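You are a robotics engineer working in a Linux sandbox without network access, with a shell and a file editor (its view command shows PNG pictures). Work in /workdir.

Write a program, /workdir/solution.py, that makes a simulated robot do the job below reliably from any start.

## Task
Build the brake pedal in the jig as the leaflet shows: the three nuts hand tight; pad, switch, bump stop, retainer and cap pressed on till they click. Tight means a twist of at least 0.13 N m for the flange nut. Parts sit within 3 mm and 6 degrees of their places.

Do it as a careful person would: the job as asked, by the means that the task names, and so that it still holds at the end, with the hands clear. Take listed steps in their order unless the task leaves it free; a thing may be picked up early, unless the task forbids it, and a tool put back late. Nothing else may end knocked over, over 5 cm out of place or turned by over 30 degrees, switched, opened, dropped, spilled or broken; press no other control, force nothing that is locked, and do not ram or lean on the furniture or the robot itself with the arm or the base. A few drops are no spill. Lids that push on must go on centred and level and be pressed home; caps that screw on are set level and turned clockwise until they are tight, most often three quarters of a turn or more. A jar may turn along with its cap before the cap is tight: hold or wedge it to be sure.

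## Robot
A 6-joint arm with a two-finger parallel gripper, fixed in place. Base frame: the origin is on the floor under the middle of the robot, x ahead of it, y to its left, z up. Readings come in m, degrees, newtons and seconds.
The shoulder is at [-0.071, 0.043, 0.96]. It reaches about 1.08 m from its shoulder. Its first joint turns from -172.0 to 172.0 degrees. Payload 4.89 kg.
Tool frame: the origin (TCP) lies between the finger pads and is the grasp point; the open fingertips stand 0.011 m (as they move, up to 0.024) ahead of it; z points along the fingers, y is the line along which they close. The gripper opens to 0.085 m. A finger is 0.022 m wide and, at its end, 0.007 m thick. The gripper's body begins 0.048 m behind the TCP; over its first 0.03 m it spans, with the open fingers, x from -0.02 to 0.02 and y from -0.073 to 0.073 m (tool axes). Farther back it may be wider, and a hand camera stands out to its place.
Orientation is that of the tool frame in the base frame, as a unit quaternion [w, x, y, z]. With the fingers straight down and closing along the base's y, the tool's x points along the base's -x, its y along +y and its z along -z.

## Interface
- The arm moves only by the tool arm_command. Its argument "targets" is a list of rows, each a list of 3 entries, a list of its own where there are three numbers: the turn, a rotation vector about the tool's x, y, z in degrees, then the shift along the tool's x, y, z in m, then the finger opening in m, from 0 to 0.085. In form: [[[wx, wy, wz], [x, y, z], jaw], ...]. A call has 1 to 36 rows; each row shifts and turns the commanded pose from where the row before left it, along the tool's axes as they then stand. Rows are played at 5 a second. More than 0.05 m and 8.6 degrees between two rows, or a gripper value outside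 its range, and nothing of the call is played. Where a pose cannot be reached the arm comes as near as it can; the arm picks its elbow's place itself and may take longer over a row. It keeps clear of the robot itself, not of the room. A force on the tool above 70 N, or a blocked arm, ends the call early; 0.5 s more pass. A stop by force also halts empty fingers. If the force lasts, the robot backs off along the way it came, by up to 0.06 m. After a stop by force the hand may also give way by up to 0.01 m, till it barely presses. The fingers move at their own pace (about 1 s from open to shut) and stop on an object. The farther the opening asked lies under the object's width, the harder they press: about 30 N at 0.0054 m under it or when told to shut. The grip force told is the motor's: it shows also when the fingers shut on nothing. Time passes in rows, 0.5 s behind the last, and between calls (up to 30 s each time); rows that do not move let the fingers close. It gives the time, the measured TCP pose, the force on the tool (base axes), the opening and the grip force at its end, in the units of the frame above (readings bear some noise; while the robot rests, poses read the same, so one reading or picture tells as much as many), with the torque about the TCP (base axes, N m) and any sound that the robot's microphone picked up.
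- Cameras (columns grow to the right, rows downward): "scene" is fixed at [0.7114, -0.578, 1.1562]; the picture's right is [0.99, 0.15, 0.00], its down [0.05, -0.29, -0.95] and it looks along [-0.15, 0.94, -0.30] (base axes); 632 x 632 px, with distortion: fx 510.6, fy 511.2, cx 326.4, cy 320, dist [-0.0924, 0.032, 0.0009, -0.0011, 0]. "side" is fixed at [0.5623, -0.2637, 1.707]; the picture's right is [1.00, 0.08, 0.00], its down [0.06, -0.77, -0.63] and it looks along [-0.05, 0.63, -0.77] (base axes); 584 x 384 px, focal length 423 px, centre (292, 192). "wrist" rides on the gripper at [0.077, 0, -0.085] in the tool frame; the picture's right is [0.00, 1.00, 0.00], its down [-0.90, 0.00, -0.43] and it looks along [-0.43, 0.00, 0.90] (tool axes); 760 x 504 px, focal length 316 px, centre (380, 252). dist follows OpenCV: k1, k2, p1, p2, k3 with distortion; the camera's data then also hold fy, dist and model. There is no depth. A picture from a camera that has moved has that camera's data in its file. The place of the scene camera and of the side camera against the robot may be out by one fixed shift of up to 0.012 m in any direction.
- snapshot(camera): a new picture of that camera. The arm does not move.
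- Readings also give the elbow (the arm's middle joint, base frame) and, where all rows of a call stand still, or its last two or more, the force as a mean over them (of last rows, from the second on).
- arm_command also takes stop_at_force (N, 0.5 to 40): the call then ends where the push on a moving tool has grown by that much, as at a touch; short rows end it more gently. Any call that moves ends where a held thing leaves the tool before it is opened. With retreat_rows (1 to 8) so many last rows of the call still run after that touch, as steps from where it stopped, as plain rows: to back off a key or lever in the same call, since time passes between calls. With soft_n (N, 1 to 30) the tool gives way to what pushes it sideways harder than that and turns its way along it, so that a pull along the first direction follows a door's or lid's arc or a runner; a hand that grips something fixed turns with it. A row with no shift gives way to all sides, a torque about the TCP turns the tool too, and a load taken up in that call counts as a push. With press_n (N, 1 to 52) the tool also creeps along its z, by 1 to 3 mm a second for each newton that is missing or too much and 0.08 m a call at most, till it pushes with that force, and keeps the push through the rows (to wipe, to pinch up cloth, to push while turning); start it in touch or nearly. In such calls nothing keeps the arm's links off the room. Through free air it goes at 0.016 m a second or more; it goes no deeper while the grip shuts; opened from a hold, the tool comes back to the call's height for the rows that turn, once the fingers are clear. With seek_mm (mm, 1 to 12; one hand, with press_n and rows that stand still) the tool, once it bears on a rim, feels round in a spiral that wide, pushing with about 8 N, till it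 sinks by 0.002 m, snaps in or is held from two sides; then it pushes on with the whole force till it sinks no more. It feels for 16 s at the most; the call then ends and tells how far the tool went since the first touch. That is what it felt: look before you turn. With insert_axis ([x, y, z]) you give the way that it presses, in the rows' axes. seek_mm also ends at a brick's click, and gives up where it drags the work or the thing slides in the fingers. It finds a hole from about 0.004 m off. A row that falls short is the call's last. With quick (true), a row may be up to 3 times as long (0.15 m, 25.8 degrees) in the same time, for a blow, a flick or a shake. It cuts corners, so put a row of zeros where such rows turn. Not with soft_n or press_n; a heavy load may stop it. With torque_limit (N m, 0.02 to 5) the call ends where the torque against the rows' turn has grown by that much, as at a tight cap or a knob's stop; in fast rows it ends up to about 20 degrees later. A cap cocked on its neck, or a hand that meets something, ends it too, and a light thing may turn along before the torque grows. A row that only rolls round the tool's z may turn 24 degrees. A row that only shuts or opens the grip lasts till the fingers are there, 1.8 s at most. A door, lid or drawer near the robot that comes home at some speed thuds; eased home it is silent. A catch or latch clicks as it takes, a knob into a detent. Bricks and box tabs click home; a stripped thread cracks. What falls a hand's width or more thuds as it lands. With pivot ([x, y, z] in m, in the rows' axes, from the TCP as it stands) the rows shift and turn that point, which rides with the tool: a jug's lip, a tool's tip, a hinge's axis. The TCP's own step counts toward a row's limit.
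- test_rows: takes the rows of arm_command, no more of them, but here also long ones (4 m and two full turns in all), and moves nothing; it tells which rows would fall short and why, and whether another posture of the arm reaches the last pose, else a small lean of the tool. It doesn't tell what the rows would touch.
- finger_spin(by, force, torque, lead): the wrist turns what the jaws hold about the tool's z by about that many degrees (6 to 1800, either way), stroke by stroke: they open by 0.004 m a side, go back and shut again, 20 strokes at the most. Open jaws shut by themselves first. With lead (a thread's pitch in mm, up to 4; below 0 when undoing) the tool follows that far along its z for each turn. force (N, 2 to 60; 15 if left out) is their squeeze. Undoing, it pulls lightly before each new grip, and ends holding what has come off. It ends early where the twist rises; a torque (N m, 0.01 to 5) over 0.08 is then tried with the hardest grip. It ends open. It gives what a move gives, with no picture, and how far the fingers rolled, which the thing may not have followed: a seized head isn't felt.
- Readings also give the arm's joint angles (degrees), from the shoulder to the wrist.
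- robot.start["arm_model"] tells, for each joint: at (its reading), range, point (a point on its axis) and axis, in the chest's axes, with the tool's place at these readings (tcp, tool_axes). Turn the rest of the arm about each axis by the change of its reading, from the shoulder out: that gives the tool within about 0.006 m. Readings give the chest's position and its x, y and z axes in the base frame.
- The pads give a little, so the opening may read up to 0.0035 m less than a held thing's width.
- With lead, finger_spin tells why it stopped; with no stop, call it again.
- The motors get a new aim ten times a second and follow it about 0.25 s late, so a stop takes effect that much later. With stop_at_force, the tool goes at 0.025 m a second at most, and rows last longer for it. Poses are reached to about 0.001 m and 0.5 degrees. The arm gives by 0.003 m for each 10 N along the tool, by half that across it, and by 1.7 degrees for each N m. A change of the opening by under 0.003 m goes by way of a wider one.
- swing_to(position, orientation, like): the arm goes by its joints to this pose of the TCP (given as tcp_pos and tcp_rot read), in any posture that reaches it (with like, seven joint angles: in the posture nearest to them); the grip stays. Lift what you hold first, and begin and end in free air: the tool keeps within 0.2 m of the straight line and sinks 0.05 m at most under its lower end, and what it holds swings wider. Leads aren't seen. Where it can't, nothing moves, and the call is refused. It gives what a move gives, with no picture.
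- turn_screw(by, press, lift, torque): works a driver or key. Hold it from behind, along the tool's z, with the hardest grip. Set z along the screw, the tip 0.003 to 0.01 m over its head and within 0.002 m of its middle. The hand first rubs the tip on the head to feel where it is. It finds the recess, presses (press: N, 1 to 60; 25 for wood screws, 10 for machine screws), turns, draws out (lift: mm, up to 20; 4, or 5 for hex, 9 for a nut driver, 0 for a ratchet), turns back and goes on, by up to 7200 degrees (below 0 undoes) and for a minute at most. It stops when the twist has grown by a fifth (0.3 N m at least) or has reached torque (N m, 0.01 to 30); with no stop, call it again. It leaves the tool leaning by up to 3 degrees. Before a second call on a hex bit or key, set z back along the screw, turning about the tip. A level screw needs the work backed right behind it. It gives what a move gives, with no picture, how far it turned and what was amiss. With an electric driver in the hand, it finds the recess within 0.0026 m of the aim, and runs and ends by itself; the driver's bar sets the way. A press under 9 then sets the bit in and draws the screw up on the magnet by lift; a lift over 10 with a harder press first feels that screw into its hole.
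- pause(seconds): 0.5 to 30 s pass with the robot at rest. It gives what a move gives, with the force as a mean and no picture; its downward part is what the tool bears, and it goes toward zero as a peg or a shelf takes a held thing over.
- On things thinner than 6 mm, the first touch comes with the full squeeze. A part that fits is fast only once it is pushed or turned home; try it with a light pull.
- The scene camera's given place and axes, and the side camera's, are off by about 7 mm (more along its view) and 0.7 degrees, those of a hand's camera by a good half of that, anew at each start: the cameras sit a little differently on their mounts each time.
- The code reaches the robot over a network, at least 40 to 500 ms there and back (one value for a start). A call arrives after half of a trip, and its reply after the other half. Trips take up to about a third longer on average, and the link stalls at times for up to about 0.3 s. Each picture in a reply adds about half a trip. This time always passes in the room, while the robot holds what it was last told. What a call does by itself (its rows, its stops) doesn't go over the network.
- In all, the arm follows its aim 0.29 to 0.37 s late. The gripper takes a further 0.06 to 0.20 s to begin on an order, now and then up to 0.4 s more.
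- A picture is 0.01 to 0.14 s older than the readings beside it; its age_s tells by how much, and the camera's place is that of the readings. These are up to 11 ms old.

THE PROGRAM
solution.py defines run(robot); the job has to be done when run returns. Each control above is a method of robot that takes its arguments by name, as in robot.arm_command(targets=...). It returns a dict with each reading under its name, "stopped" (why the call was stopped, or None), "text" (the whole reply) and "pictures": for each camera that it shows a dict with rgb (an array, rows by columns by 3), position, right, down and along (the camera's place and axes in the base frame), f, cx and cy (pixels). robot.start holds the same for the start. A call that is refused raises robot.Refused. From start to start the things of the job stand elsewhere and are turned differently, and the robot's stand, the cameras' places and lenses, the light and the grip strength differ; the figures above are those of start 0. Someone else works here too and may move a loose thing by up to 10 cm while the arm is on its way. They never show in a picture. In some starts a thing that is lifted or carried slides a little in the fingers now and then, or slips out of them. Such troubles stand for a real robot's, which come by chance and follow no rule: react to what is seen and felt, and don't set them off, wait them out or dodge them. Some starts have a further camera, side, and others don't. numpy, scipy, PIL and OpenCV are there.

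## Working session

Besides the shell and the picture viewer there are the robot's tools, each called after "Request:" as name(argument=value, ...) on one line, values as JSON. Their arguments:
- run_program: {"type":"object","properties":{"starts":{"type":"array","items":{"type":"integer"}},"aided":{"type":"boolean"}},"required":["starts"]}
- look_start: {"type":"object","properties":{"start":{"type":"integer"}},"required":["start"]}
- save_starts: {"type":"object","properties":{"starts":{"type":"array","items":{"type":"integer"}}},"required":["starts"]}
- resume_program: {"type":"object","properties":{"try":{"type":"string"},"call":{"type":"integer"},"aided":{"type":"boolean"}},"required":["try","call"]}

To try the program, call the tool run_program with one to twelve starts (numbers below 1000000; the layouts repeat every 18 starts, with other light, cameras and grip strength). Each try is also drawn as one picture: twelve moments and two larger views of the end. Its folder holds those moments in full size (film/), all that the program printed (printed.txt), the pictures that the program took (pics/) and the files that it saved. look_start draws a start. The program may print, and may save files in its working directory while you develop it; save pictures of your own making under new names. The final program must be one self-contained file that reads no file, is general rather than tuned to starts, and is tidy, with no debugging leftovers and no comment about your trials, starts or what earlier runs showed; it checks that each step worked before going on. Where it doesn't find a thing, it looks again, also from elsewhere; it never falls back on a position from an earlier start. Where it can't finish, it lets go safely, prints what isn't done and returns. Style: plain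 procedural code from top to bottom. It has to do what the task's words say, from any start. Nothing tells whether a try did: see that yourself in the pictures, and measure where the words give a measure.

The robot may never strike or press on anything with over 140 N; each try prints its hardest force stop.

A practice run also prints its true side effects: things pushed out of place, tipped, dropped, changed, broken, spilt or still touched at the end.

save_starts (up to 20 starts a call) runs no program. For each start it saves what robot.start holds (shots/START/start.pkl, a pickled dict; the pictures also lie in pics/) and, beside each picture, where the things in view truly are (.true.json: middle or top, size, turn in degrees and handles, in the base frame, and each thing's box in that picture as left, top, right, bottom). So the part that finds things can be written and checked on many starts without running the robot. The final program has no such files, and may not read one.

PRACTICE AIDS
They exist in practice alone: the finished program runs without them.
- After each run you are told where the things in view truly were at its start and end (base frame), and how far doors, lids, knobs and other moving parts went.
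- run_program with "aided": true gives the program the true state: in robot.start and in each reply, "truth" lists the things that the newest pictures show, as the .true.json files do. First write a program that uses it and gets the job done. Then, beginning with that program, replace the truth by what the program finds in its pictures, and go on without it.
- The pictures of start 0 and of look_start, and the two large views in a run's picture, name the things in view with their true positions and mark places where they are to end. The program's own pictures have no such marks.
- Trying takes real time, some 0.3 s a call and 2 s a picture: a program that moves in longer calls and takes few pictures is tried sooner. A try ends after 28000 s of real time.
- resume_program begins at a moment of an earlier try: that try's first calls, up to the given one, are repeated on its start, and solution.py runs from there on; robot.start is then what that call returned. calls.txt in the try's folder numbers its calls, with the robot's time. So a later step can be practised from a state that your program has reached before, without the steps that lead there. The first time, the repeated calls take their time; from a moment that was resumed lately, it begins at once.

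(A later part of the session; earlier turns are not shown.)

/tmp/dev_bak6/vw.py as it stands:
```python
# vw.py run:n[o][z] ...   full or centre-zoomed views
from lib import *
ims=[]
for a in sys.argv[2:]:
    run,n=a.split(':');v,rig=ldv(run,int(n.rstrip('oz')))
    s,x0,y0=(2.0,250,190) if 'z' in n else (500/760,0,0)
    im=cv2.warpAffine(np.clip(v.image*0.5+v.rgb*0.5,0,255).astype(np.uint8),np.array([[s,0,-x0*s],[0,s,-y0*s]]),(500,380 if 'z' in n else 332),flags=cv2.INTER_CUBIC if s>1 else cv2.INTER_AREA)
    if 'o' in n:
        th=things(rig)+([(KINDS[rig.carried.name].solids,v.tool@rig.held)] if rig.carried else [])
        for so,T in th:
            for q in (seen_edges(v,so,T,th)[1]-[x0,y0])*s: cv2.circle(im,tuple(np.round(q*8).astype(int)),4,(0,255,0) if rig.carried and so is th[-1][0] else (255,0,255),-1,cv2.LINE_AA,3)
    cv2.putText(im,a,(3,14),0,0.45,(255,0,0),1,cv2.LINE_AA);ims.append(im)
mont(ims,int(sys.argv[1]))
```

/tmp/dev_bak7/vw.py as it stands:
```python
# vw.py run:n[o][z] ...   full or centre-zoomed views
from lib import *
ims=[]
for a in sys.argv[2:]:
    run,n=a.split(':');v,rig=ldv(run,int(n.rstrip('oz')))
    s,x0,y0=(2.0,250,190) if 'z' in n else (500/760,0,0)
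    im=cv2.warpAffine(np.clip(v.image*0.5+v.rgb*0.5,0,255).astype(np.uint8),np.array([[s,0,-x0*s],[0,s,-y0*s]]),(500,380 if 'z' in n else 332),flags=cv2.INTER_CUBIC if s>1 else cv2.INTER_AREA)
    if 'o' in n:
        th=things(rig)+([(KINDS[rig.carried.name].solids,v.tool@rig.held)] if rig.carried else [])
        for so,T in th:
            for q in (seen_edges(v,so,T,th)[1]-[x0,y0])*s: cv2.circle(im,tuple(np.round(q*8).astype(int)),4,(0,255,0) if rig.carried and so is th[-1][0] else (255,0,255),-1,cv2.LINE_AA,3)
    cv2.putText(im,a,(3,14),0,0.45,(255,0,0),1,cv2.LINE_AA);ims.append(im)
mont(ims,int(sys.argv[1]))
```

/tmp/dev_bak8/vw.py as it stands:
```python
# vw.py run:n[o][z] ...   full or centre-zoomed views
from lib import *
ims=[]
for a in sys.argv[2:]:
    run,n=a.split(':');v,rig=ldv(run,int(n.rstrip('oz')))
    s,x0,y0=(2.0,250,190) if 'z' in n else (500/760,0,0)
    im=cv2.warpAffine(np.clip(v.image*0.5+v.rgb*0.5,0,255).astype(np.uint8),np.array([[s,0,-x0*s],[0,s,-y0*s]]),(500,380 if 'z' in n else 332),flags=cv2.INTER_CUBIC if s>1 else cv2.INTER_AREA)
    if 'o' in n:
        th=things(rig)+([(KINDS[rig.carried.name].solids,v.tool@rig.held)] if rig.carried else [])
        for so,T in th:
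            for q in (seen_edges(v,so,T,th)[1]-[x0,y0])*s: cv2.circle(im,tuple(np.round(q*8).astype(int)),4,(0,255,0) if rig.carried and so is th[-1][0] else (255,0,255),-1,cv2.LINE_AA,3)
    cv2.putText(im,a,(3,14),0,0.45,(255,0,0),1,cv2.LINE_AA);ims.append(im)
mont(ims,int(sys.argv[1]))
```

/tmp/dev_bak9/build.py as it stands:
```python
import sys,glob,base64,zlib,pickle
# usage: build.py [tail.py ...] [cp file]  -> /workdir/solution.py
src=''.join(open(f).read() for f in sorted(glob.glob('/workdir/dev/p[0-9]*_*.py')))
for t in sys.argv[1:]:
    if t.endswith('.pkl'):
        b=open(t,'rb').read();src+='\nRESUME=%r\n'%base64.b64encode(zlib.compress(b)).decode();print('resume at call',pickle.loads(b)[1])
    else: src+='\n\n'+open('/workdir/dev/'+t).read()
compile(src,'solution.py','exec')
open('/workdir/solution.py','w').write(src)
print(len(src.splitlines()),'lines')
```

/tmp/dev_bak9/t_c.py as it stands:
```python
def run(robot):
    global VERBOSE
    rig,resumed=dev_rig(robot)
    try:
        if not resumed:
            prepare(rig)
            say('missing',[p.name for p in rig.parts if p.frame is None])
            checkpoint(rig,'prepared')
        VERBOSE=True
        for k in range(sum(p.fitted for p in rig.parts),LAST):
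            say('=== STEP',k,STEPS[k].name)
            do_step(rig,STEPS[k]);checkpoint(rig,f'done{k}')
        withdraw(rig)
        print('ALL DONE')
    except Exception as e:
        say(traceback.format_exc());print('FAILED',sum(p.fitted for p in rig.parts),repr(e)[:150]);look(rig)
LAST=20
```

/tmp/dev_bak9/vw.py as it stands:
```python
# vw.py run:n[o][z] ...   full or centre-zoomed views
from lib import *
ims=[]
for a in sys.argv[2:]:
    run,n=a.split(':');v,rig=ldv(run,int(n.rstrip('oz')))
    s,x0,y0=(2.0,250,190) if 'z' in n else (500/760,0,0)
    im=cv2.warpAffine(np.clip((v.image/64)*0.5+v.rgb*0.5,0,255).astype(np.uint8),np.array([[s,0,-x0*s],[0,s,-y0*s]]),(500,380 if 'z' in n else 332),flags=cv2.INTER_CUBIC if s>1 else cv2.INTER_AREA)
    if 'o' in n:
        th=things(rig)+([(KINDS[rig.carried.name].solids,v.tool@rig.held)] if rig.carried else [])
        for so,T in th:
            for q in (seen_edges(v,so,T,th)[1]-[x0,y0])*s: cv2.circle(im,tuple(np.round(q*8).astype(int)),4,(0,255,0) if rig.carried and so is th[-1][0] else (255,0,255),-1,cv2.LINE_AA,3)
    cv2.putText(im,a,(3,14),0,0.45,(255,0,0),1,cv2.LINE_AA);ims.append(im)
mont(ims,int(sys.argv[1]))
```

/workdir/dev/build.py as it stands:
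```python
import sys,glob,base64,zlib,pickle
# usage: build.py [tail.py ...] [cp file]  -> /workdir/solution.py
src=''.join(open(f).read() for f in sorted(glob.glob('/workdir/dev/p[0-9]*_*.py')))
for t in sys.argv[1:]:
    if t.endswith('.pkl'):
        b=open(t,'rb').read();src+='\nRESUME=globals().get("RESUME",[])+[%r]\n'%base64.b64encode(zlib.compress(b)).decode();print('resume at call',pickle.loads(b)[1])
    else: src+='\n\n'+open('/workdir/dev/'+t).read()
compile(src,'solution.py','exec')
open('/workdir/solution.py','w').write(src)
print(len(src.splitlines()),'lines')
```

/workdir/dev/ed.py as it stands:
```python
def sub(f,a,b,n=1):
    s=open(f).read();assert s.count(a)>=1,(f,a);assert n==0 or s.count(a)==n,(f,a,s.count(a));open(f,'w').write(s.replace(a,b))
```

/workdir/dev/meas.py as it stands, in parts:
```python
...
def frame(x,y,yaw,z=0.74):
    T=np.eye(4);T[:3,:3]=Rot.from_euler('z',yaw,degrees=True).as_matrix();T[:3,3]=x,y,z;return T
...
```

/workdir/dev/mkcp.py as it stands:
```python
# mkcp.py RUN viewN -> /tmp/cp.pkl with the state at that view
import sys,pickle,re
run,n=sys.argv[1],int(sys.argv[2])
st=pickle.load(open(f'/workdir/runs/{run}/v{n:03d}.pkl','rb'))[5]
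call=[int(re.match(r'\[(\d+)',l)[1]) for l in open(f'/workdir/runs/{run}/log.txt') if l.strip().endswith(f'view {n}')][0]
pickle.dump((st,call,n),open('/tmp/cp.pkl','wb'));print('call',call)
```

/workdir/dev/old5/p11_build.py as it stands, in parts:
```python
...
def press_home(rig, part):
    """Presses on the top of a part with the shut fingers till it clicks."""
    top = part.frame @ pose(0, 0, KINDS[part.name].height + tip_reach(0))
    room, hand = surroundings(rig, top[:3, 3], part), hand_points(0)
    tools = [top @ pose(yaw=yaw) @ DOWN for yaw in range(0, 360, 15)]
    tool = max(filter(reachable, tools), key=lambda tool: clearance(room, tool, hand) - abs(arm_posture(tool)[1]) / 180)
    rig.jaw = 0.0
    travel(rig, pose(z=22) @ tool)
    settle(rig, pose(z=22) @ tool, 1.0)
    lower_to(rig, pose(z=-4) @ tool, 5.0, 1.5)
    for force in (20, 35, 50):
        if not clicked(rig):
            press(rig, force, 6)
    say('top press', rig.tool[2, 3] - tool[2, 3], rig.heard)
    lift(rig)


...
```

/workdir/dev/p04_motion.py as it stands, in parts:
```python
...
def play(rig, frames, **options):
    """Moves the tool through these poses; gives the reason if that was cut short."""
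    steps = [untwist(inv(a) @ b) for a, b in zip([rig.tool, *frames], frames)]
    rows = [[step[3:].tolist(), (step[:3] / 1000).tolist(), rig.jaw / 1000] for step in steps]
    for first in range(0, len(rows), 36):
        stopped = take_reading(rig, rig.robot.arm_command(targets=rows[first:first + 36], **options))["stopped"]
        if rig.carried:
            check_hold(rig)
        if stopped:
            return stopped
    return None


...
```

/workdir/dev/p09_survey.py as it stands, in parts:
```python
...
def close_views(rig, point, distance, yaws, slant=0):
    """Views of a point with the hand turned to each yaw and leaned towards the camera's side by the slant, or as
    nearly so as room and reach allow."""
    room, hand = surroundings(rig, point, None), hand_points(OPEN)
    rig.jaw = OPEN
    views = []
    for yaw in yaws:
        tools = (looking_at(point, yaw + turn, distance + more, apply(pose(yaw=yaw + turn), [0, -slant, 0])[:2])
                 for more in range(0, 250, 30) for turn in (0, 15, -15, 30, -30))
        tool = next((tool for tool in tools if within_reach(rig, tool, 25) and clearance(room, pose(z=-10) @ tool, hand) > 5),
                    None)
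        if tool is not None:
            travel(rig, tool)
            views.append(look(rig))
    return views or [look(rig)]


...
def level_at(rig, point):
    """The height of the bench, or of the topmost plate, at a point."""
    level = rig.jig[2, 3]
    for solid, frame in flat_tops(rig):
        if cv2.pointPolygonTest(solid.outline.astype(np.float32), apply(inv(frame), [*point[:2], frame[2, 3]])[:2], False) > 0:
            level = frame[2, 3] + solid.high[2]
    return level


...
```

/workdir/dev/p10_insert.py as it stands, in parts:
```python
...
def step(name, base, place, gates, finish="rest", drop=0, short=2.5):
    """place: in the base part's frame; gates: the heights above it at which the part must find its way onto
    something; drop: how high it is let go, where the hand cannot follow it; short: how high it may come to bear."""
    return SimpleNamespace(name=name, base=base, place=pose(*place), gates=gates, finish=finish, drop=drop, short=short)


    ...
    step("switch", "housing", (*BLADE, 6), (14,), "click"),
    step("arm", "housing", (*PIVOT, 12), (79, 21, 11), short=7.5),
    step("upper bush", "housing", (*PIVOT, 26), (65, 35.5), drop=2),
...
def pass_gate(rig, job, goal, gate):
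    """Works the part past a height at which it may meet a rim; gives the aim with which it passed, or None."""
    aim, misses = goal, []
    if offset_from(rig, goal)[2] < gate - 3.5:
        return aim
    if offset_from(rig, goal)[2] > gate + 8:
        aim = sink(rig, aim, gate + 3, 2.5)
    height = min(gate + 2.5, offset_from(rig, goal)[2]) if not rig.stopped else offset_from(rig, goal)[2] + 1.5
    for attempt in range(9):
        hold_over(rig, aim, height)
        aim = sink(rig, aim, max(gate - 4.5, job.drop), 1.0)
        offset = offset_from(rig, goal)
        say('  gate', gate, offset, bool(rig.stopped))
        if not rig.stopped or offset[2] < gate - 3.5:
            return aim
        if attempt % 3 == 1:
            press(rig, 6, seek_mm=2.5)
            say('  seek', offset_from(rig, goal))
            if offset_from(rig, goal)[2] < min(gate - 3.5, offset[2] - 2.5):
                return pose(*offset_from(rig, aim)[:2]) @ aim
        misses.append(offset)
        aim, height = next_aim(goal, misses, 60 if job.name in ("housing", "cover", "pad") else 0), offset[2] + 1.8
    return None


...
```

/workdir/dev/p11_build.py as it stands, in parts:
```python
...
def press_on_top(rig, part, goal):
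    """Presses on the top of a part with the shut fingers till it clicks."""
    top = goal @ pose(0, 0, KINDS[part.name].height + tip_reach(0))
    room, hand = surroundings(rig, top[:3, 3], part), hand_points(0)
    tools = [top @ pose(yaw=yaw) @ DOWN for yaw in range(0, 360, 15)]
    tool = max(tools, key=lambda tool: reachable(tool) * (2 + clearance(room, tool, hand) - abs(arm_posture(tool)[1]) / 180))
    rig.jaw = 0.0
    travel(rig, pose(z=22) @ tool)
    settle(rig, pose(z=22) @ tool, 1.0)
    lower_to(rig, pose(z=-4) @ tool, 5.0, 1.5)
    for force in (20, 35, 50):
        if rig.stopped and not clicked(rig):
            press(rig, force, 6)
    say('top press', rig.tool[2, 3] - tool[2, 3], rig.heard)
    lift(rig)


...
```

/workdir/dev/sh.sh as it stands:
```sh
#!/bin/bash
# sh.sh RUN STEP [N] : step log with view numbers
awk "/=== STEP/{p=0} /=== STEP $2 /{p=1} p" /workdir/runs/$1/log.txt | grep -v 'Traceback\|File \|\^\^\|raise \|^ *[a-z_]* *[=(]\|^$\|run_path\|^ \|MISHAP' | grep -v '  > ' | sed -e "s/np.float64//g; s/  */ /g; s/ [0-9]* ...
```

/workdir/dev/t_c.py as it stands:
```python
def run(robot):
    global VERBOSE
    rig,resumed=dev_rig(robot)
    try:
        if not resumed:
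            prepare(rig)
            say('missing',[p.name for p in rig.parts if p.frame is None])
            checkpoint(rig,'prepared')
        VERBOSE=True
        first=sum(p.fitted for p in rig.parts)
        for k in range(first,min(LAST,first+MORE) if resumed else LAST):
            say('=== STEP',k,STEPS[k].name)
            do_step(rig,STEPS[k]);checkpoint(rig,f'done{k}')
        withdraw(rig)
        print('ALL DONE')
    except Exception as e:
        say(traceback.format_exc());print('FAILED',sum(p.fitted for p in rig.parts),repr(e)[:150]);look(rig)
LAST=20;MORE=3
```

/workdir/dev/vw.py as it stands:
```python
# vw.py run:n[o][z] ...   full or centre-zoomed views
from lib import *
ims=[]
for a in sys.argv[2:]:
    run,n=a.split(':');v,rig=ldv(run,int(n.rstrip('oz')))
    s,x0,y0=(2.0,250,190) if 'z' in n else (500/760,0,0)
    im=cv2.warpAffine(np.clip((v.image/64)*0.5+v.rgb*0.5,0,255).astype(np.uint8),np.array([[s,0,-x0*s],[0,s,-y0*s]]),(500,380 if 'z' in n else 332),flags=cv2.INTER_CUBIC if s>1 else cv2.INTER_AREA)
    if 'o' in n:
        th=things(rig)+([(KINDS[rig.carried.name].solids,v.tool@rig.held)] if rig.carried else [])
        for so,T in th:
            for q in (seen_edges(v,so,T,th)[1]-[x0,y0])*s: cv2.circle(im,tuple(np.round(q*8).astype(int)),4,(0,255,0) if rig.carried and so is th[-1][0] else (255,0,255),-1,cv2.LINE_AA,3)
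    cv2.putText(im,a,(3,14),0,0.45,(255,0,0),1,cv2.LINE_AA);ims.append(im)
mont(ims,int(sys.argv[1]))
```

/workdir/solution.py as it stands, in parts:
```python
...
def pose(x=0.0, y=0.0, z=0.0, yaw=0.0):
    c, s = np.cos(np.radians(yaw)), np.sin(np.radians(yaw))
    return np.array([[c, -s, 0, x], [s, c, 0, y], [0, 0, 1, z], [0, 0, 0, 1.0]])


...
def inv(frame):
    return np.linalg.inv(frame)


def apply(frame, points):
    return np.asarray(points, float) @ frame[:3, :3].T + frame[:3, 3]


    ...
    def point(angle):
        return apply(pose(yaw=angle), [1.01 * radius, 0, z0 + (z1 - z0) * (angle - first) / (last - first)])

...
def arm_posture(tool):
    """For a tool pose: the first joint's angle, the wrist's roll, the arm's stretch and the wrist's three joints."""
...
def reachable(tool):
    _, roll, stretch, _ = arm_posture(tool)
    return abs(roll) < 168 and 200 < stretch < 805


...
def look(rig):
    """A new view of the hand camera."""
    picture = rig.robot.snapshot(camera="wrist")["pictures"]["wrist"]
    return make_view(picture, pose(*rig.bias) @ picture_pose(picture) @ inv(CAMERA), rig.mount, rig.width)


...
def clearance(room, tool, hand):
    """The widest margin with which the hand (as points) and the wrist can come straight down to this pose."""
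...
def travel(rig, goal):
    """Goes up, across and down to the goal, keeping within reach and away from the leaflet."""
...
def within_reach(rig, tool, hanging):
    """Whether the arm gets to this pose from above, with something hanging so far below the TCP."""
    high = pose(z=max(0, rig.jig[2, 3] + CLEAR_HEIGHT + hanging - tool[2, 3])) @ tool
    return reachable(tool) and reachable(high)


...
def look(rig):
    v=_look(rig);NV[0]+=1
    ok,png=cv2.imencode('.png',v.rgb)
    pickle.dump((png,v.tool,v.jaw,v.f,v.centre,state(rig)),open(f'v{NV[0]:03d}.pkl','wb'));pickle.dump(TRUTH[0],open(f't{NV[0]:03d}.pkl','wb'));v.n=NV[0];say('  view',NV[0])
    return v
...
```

```bash
cd /workdir/dev; awk '/^\[269 /{p=1} /^\[288 /{p=0} p' ../runs/044_start54/log.txt | sed -e "s/  */ /g; s/ [0-9]*s\]/]/; s/arm_command//; s/the push on.*//" | cut -c1-170; echo; awk '/^\[354 /{p=1} /^\[375 /{p=0} p' ../runs/043_start45/log.txt | sed -e "s/  */ /g; s/ [0-9]*s\]/]/; s/arm_command//; s/the push on.*//" | cut -c1-170; python vw.py 2 044_start54:62o 043_start45:76o
```

```text
[269] view 62
[269] held moved [ 0.03 -0.46 0.08 -1.38 -1.28 -1.33] (0.6741339955899897, np.float64(3.001670040272227))
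[269] goal moved [ 0.37 0.28 0.08 -0.01 -0. -0.15]
[270] >  1 {} p [573.8 503.1 883.5] F [-0.5, 0.8, -5.7] T [0.01, 0.03, -0.02] w 24.6 g 34.5 
[271] >  1 {} p [572.5 501.4 882.7] F [-0.3, 0.1, -4.8] T [0.05, -0.01, 0.01] w 24.6 g 35.1 
[272] >  1 {} p [572.8 502. 884.9] F [0.9, -0.9, -5.8] T [0.02, -0.03, 0.02] w 24.6 g 34.9 
[273] >  1 {} p [572.1 501.8 883. ] F [0.3, -0.5, -4.2] T [0.03, 0.02, 0.03] w 24.6 g 34.7 
[274] >  1 {} p [573.5 502.5 885.1] F [-0.2, 0.1, -4.8] T [0.01, 0.0, -0.01] w 24.6 g 35.0 
[275] >  1 {} p [572.3 501.5 883.8] F [-0.2, -1.1, -5.8] T [0.02, 0.04, 0.0] w 24.6 g 34.7 
[276] >  8 {'stop_at_force': 5.0} p [575.2 502.9 876.7] F [0.6, -0.5, -4.6] T [0.04, 0.02, -0.02] w 24.6 g 34.5 
[276] gate 79 [ 2.79 1.57 75.03 -0.15] False
[277] >  21 {'stop_at_force': 5.0} p [571.3 501.8 842.8] F [0.6, 0.1, -5.8] T [0.02, -0.05, -0.12] w 24.6 g 35.5 stopped in row 17: the force on the tool changed by as mu
[278] >  1 {} p [572.7 501.8 845.1] F [2.4, 2.3, -5.8] T [-0.02, -0.09, -0.28] w 24.6 g 34.9 
[279] >  27 {'stop_at_force': 5.0} p [572.9 502.5 837.2] F [3.0, 1.4, -5.0] T [0.13, 0.0, -0.36] w 24.6 g 34.9 stopped in row 11: the force on the tool changed by as much
[280] >  1 {} p [573.1 502.6 837.5] F [2.5, 3.1, -5.6] T [0.07, -0.04, -0.39] w 24.6 g 34.5 
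[281] >  19 {'stop_at_force': 5.0} p [574.3 502.9 830.9] F [3.0, 2.7, -4.3] T [0.12, 0.04, -0.51] w 24.6 g 34.5 stopped in row 12: the force on the tool changed by as muc
[282] >  1 {} p [574.7 503.3 830.5] F [4.1, 5.7, -3.2] T [0.19, 0.05, -0.69] w 24.6 g 34.4 
[283] >  12 {'stop_at_force': 5.0} p [574.3 504. 829.5] F [3.1, 1.9, -3.4] T [0.15, 0.04, -0.29] w 24.6 g 35.1 stopped in row 7: the force on the tool changed by as much 
[284] >  1 {} p [574.5 504.2 829.9] F [4.0, 6.4, -3.8] T [0.13, 0.03, -0.76] w 24.6 g 35.1 
[285] >  12 {'stop_at_force': 5.0} p [574.5 504.2 829.7] F [1.8, 4.5, -3.4] T [0.2, 0.09, -0.4] w 24.4 g 35.1 stopped in row 5: the force on the tool changed by as much a
[286] >  1 {} p [575.2 504.5 830.3] F [3.5, 5.6, -4.3] T [0.15, 0.02, -0.8] w 24.4 g 34.6 
[286] gate 21 [ 3. 3.28 28.36 -0.28] True
[287] >  13 {'stop_at_force': 5.0} p [575.1 504.4 829.9] F [1.0, 1.7, -3.9] T [0.08, 0.08, -0.19] w 24.4 g 34.9 stopped in row 5: the force on the tool changed by as much
[287] gate 21 [ 3.6 4.05 28.73 -0.74] True

[354] view 80
[354] held moved [-0.23 -0.12 -0.23 -0.92 -0.89 -1.77] (0.6003908606255541, np.float64(3.011626477376904))
[354] goal moved [ 0.36 0.39 0.03 -0.01 -0. -0.03]
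[355] >  1 {} p [465.9 537.2 883.7] F [-0.6, -0.8, -4.9] T [0.02, -0.02, 0.01] w 24.9 g 20.9 
[356] >  1 {} p [466.3 537.4 884.2] F [1.0, 0.1, -5.2] T [0.03, -0.02, -0.01] w 24.9 g 20.6 
[357] >  1 {} p [467.1 535.4 884.7] F [-1.0, -0.1, -4.6] T [0.03, 0.0, 0.02] w 24.9 g 20.7 
[358] >  1 {} p [466.5 537.8 884.2] F [0.3, -0.7, -5.7] T [0.03, -0.02, -0.01] w 24.9 g 21.0 
[359] >  1 {} p [466.7 535.7 883.7] F [0.4, -0.4, -5.4] T [0.0, -0.02, -0.02] w 24.9 g 21.0 
[360] >  1 {} p [466.4 536.8 884.3] F [0.5, -0.2, -5.0] T [0.01, -0.01, 0.02] w 24.9 g 20.9 
[361] >  8 {'stop_at_force': 5.0} p [466.2 537.7 875.9] F [-0.1, -0.4, -4.0] T [0.01, -0.03, 0.02] w 24.9 g 20.5 
[361] gate 79 [-0.38 0.99 73.28 0.03] False
[362] >  20 {'stop_at_force': 5.0} p [466.7 536.5 827.3] F [0.1, -0.6, -5.1] T [-0.01, -0.01, 0.0] w 24.9 g 21.0 
[363] >  1 {} p [466.9 536.7 826.8] F [0.6, -0.6, -5.0] T [0.01, 0.01, 0.0] w 24.9 g 21.2 
[364] >  8 {'stop_at_force': 5.0} p [466.5 537.3 819.6] F [0.1, 0.0, -5.6] T [0.01, -0.05, 0.01] w 24.9 g 21.3 
[364] gate 21 [-0.21 0.48 17.05 0.14] False
[365] >  1 {} p [466. 536. 815.8] F [-0.3, 0.8, -5.4] T [0.06, 0.0, 0.01] w 24.9 g 20.8 
[366] >  1 {} p [467.4 536.8 815.6] F [0.6, 0.2, -5.1] T [-0.01, 0.01, 0.02] w 24.9 g 21.2 
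[367] >  1 {} p [466.5 537.7 816.5] F [0.3, -0.4, -4.2] T [0.03, -0.02, 0.0] w 24.9 g 20.3 
[368] >  1 {} p [466.2 536.6 817. ] F [-0.7, 0.1, -4.3] T [0.02, 0.01, -0.02] w 24.9 g 20.4 
[369] >  1 {} p [466.9 536. 815.7] F [0.3, -0.3, -5.2] T [0.01, 0.0, -0.02] w 24.9 g 20.8 
[370] >  1 {} p [466.1 536.9 815.6] F [-0.4, -0.1, -4.6] T [0.02, -0.04, -0.02] w 24.9 g 20.9 
[371] >  7 {'stop_at_force': 5.0} p [467. 536.2 809.7] F [-0.4, 0.3, -2.4] T [0.07, 0.04, -0.06] w 24.9 g 20.4 
[371] gate 11 [ 0.26 -0.27 8.27 -0.02] False
[372] >  2 {'stop_at_force': 5.0} p [467. 536.4 809.7] F [0.1, -0.2, -2.1] T [0.08, 0.09, -0.03] w 24.9 g 20.7 stopped in row 2: the force on the tool changed by as much 
[373] >  12 {'stop_at_force': 5.0} p [467. 536.7 809.7] F [0.5, 0.5, -2.7] T [-0.04, -0.03, 0.04] w 24.9 g 21.0 stopped in row 5: the force on the tool changed by as much
[374] >  5 {'press_n': 8, 'insert_axis': [-0.023352627070474183, -0.3273210525894437, 0.9446245726957595]} p [466.6 537. 809.6] F [1.3, 0.3, 3.6] T [-0.05, -0.06, 0.04] w
[374] fed [ 0.09 0.35 7. -0.01] [1.3 0.3 3.6]
```

View /workdir/m.png

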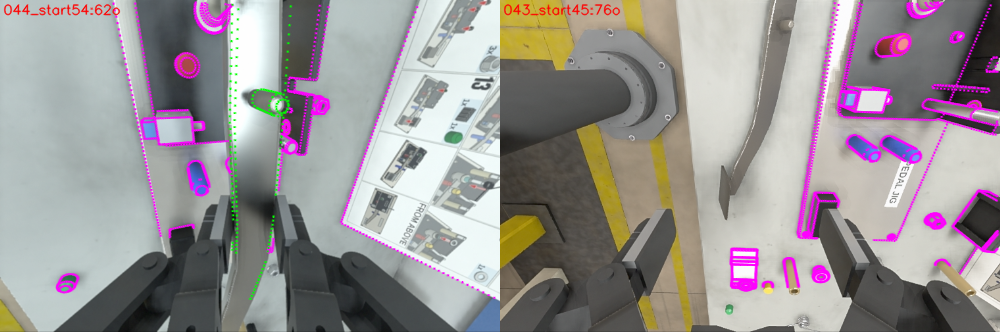

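```bash
cd /workdir/dev; python - <<'E'
import glob,re
for d in sorted(glob.glob('/workdir/runs/0[34]*_start*')):
    try:t=open(d+'/log.txt').read()
    except: continue
    m=re.search(r'=== STEP 5 arm(.*?)(=== STEP|$)',t,re.S)
    if not m: continue
    o=[]
    for l in m[1].splitlines():
        g=re.search(r'gate (\d+) \[(.*?)\] True',l)
        if g:o.append(f"{g[1]}@{float(g[2].split()[2]):.0f}")
        g=re.search(r'fed \[(.*?)\]',l)
        if g:o.append(f"fed{float(g[1].split()[2]):.1f}")
        if 'grip True' in l and "'cost': 0.0" not in l and "'cost': np.float64(0.0)" not in l:o.append('SL')
    s=' '.join(o)
    if not re.fullmatch(r'fed-?[012]\.\d',s): print(d[-11:],s[:150])
E
```

```text
031_start12 21@38 21@38
/031_start7 11@10 fed-0.5
037_start37 SL SL 11@13 11@7 fed0.4
037_start43 SL 21@27 21@27 21@27 21@29 21@28 21@28 21@26 21@28 21@28 11@10 11@11 fed0.8
038_start16 SL SL
040_start45 
040_start49 SL fed7.1 fed-0.3
040_start50 fed3.7 fed3.6 fed2.9 SL fed6.6 fed-0.7
040_start54 SL fed6.5 fed6.2 fed6.3 SL fed6.1 21@28 21@28 21@27 21@29 21@31 21@31 21@33 21@36 21@37
043_start45 SL fed7.0
044_start54 SL 21@28 21@29 21@30 21@30 21@31 21@32 21@34 21@36 21@37
```

```bash
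cd /workdir/dev; python - <<'E'
from ed import sub
sub('p10_insert.py','(79, 21, 11), short=7.5),','(79, 21, 11), short=45),')
sub('p10_insert.py','if not rig.stopped or offset[2] < gate - 3.5:','if not rig.stopped or offset[2] < max(gate - 3.5, job.short):')
sub('p10_insert.py','''short: how high it may come to bear."""''','''short: how high it may come to bear
    and still be let go."""''')
E
python mkcp.py 044_start54 61; cp /tmp/cp.pkl /tmp/cp54.pkl; grep -n "view 60" -A3 ../runs/044_start54/log.txt | cut -c1-100; python mkcp.py 044_start54 60; python build.py t_dev.py t_c.py /tmp/cp.pkl; sed -i 's/MORE=3/MORE=2/' ../solution.py; head -3 ../runs/044_start54/calls.txt | cut -c1-100
```

```text
call 262
56:[260 298s]   view 60
57-[260 310s] part at [ -73.93 -146.36  -16.81  -20.14    3.25    4.22] 20.4
58-[260 310s] grip True {'width': 24, 'cost': 4.0, 'slack': (-4.5, 2), 'shut': 0.0, 'opening': 36, '
59-[261 315s]   > arm_command 31 {} p [430.1 461.4 829.7] F [-0.9, 0.0, -0.5] T [-0.03, 0.0, -0.01] 
call 260
resume at call 260
2111 lines
1 2.1 s arm_command
2 2.2 s snapshot
3 8.2 s arm_command
```

```bash
cd /workdir/dev; python build.py t_dev.py t_c.py /tmp/cp54.pkl; sed -i 's/MORE=3/MORE=2/' ../solution.py
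```

```text
resume at call 262
2111 lines
```

Request:
resume_program(try="044_start54", call=262, aided=true)

```text
start 54: the program ran to its end; ended at 773 s after 83 calls; force stops 0; side effects: none; picture: runs/045_start54/film.png
truly, at the start (base frame, m): pedal housing middle [0.414, 0.863, 0.786], turned 121.0 degrees; bare pedal arm middle [0.433, 0.414, 0.763], turned -39.0 degrees; thrust washer middle [0.633, 0.215, 0.753], turned -43.0 degrees; flanged bush middle [0.77, 0.19, 0.748], turned 48.0 degrees; spacer tube middle [0.935, 0.369, 0.768], turned -79.0 degrees; thrust washer middle [0.681, 0.182, 0.753], turned -45.0 degrees; flanged bush middle [0.786, 0.247, 0.748], turned -53.0 degrees; spacer tube middle [0.84, 0.285, 0.768], turned -38.0 degrees; push rod middle [0.214, 0.629, 0.745], turned -120.0 degrees; spring sleeve middle [0.69, 0.13, 0.748], turned 46.0 degrees; return spring middle [0.712, 0.348, 0.748], turned -4.0 degrees; housing cover middle [0.285, 0.704, 0.751], turned -32.0 degrees; ribbed pad middle [0.903, 0.249, 0.765], turned 122.0 degrees; rod retainer middle [0.744, 0.222, 0.746], turned -158.0 degrees; bump stop middle [0.772, 0.524, 0.754], turned 81.0 degrees; stop lamp switch middle [0.708, 0.568, 0.755], turned 72.0 degrees
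truly, at the end (base frame, m): pedal housing middle [0.518, 0.575, 0.808], turned -45.0 degrees; bare pedal arm middle [0.577, 0.485, 0.797], turned -45.0 degrees; flanged bush middle [0.495, 0.587, 0.778], turned 96.0 degrees; spacer tube middle [0.935, 0.369, 0.768], turned -79.0 degrees; thrust washer middle [0.681, 0.182, 0.753], turned -45.0 degrees; flanged bush middle [0.495, 0.587, 0.798], turned -98.0 degrees; spacer tube middle [0.84, 0.285, 0.768], turned -38.0 degrees; push rod middle [0.214, 0.629, 0.745], turned -120.0 degrees; spring sleeve middle [0.69, 0.13, 0.748], turned 46.0 degrees; return spring middle [0.712, 0.348, 0.748], turned -4.0 degrees; housing cover middle [0.285, 0.704, 0.751], turned -32.0 degrees; ribbed pad middle [0.903, 0.249, 0.765], turned 122.0 degrees; rod retainer middle [0.744, 0.222, 0.746], turned -158.0 degrees; bump stop middle [0.504, 0.544, 0.782], turned 96.0 degrees; stop lamp switch middle [0.527, 0.502, 0.783], turned -45.0 degrees; shaft cap middle [0.56, 0.274, 0.746], turned 156.0 degrees
ALL DONE
```

```bash
cd /workdir/dev; ./sh.sh 045_start54 5 40 | cut -c1-130
```

```text
[262] === STEP 5 arm
[262] part at [ -73.93 -146.36 -16.81 -20.14 3.25 4.22] 20.4
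[262] grip True {width: 24, cost: 4.0, op: 36, margin: (4.15)} -178.02 4.35
[266] held 24.8 34.9  <v 62>
[268] placing [-0.56 -0.46 11.99 -0. 0. -0.05]
[271] held moved [-0.04 -0.2 0.29 -1.06 -0.59 -1.49] (0.69, (2.72))  <v 63>
[271] goal moved [ 0.44 0.13 0.04 -0. -0. -0.15]
[277] gate 79 [ 1.93 0.9 73.98 -0.4 ] False
[285] gate 21 [-1.17 -0.8 16.66 0.2 ] False
[289] gate 11 [ 2. -0.04 7.19 -0.2 ] False
[291] fed [ 0.42 0.4 -0.72 -0.2 ] [ 0.4 0.5 -2.5]
[295] IN PLACE arm [-0.12 2.38 -0.11 -1.21 1.15 -0.3 ] (0.51, 311)  <v 64>
[295] CHECKPOINT done5 call 295 clock 682.5
```

```bash
cd /workdir/dev; python - <<'E'
from ed import sub
sub('p09_survey.py','''        tool = next((tool for tool in tools if within_reach(rig, tool, 25) and clearance(room, pose(z=-10) @ tool, hand) > 5),
                    None)
        if tool is not None:
            travel(rig, tool)
            views.append(look(rig))
''','''        for tool in tools:
            if within_reach(rig, tool, 25) and clearance(room, pose(z=-10) @ tool, hand) > 5:
                travel(rig, tool)
                views.append(look(rig))
                break
''')
sub('p09_survey.py','''        if cv2.pointPolygonTest(solid.outline.astype(np.float32), apply(inv(frame), [*point[:2], frame[2, 3]])[:2], False) > 0:
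''','''        local = apply(inv(frame), [*point[:2], frame[2, 3]])
        if cv2.pointPolygonTest(solid.outline.astype(np.float32), local[:2], False) > 0:
''')
sub('p11_build.py','''    tool = max(tools, key=lambda tool: reachable(tool) * (2 + clearance(room, tool, hand) - abs(arm_posture(tool)[1]) / 180))
''','''    tool = max(filter(reachable, tools), key=lambda tool: clearance(room, tool, hand) - abs(arm_posture(tool)[1]) / 180)
''')
E
python tidy.py; grep -n "say\|checkpoint\|truth\|pickle\|open(" ../solution.py; tail -n 20 ../solution.py; python -c "
import ast;ast.parse(open('/workdir/solution.py').read())"; cp ../solution.py /tmp/tidy_v1.py
```

```text
undefined set()
long []
2036 lines
    """Puts down what the hand still holds and takes the hand well clear of the work."""
    free_hand(rig)
    polar = to_polar(rig.tool)
    move(rig, pose(z=40) @ rig.tool, from_polar([480, polar[1], 1120, 0, 0, polar[5]]))


def run(robot):
    rig, done = make_rig(robot), 0
    try:
        prepare(rig)
        for job in STEPS:
            do_step(rig, job)
            done += 1
        print("The pedal is built.")
    except Exception as trouble:
        print(f"Stopped: {trouble}. Not done: {', '.join(job.name for job in STEPS[done:])}.")
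    try:
        withdraw(rig)
    except Exception as trouble:
        print(f"The hand may not be clear: {trouble}.")
```

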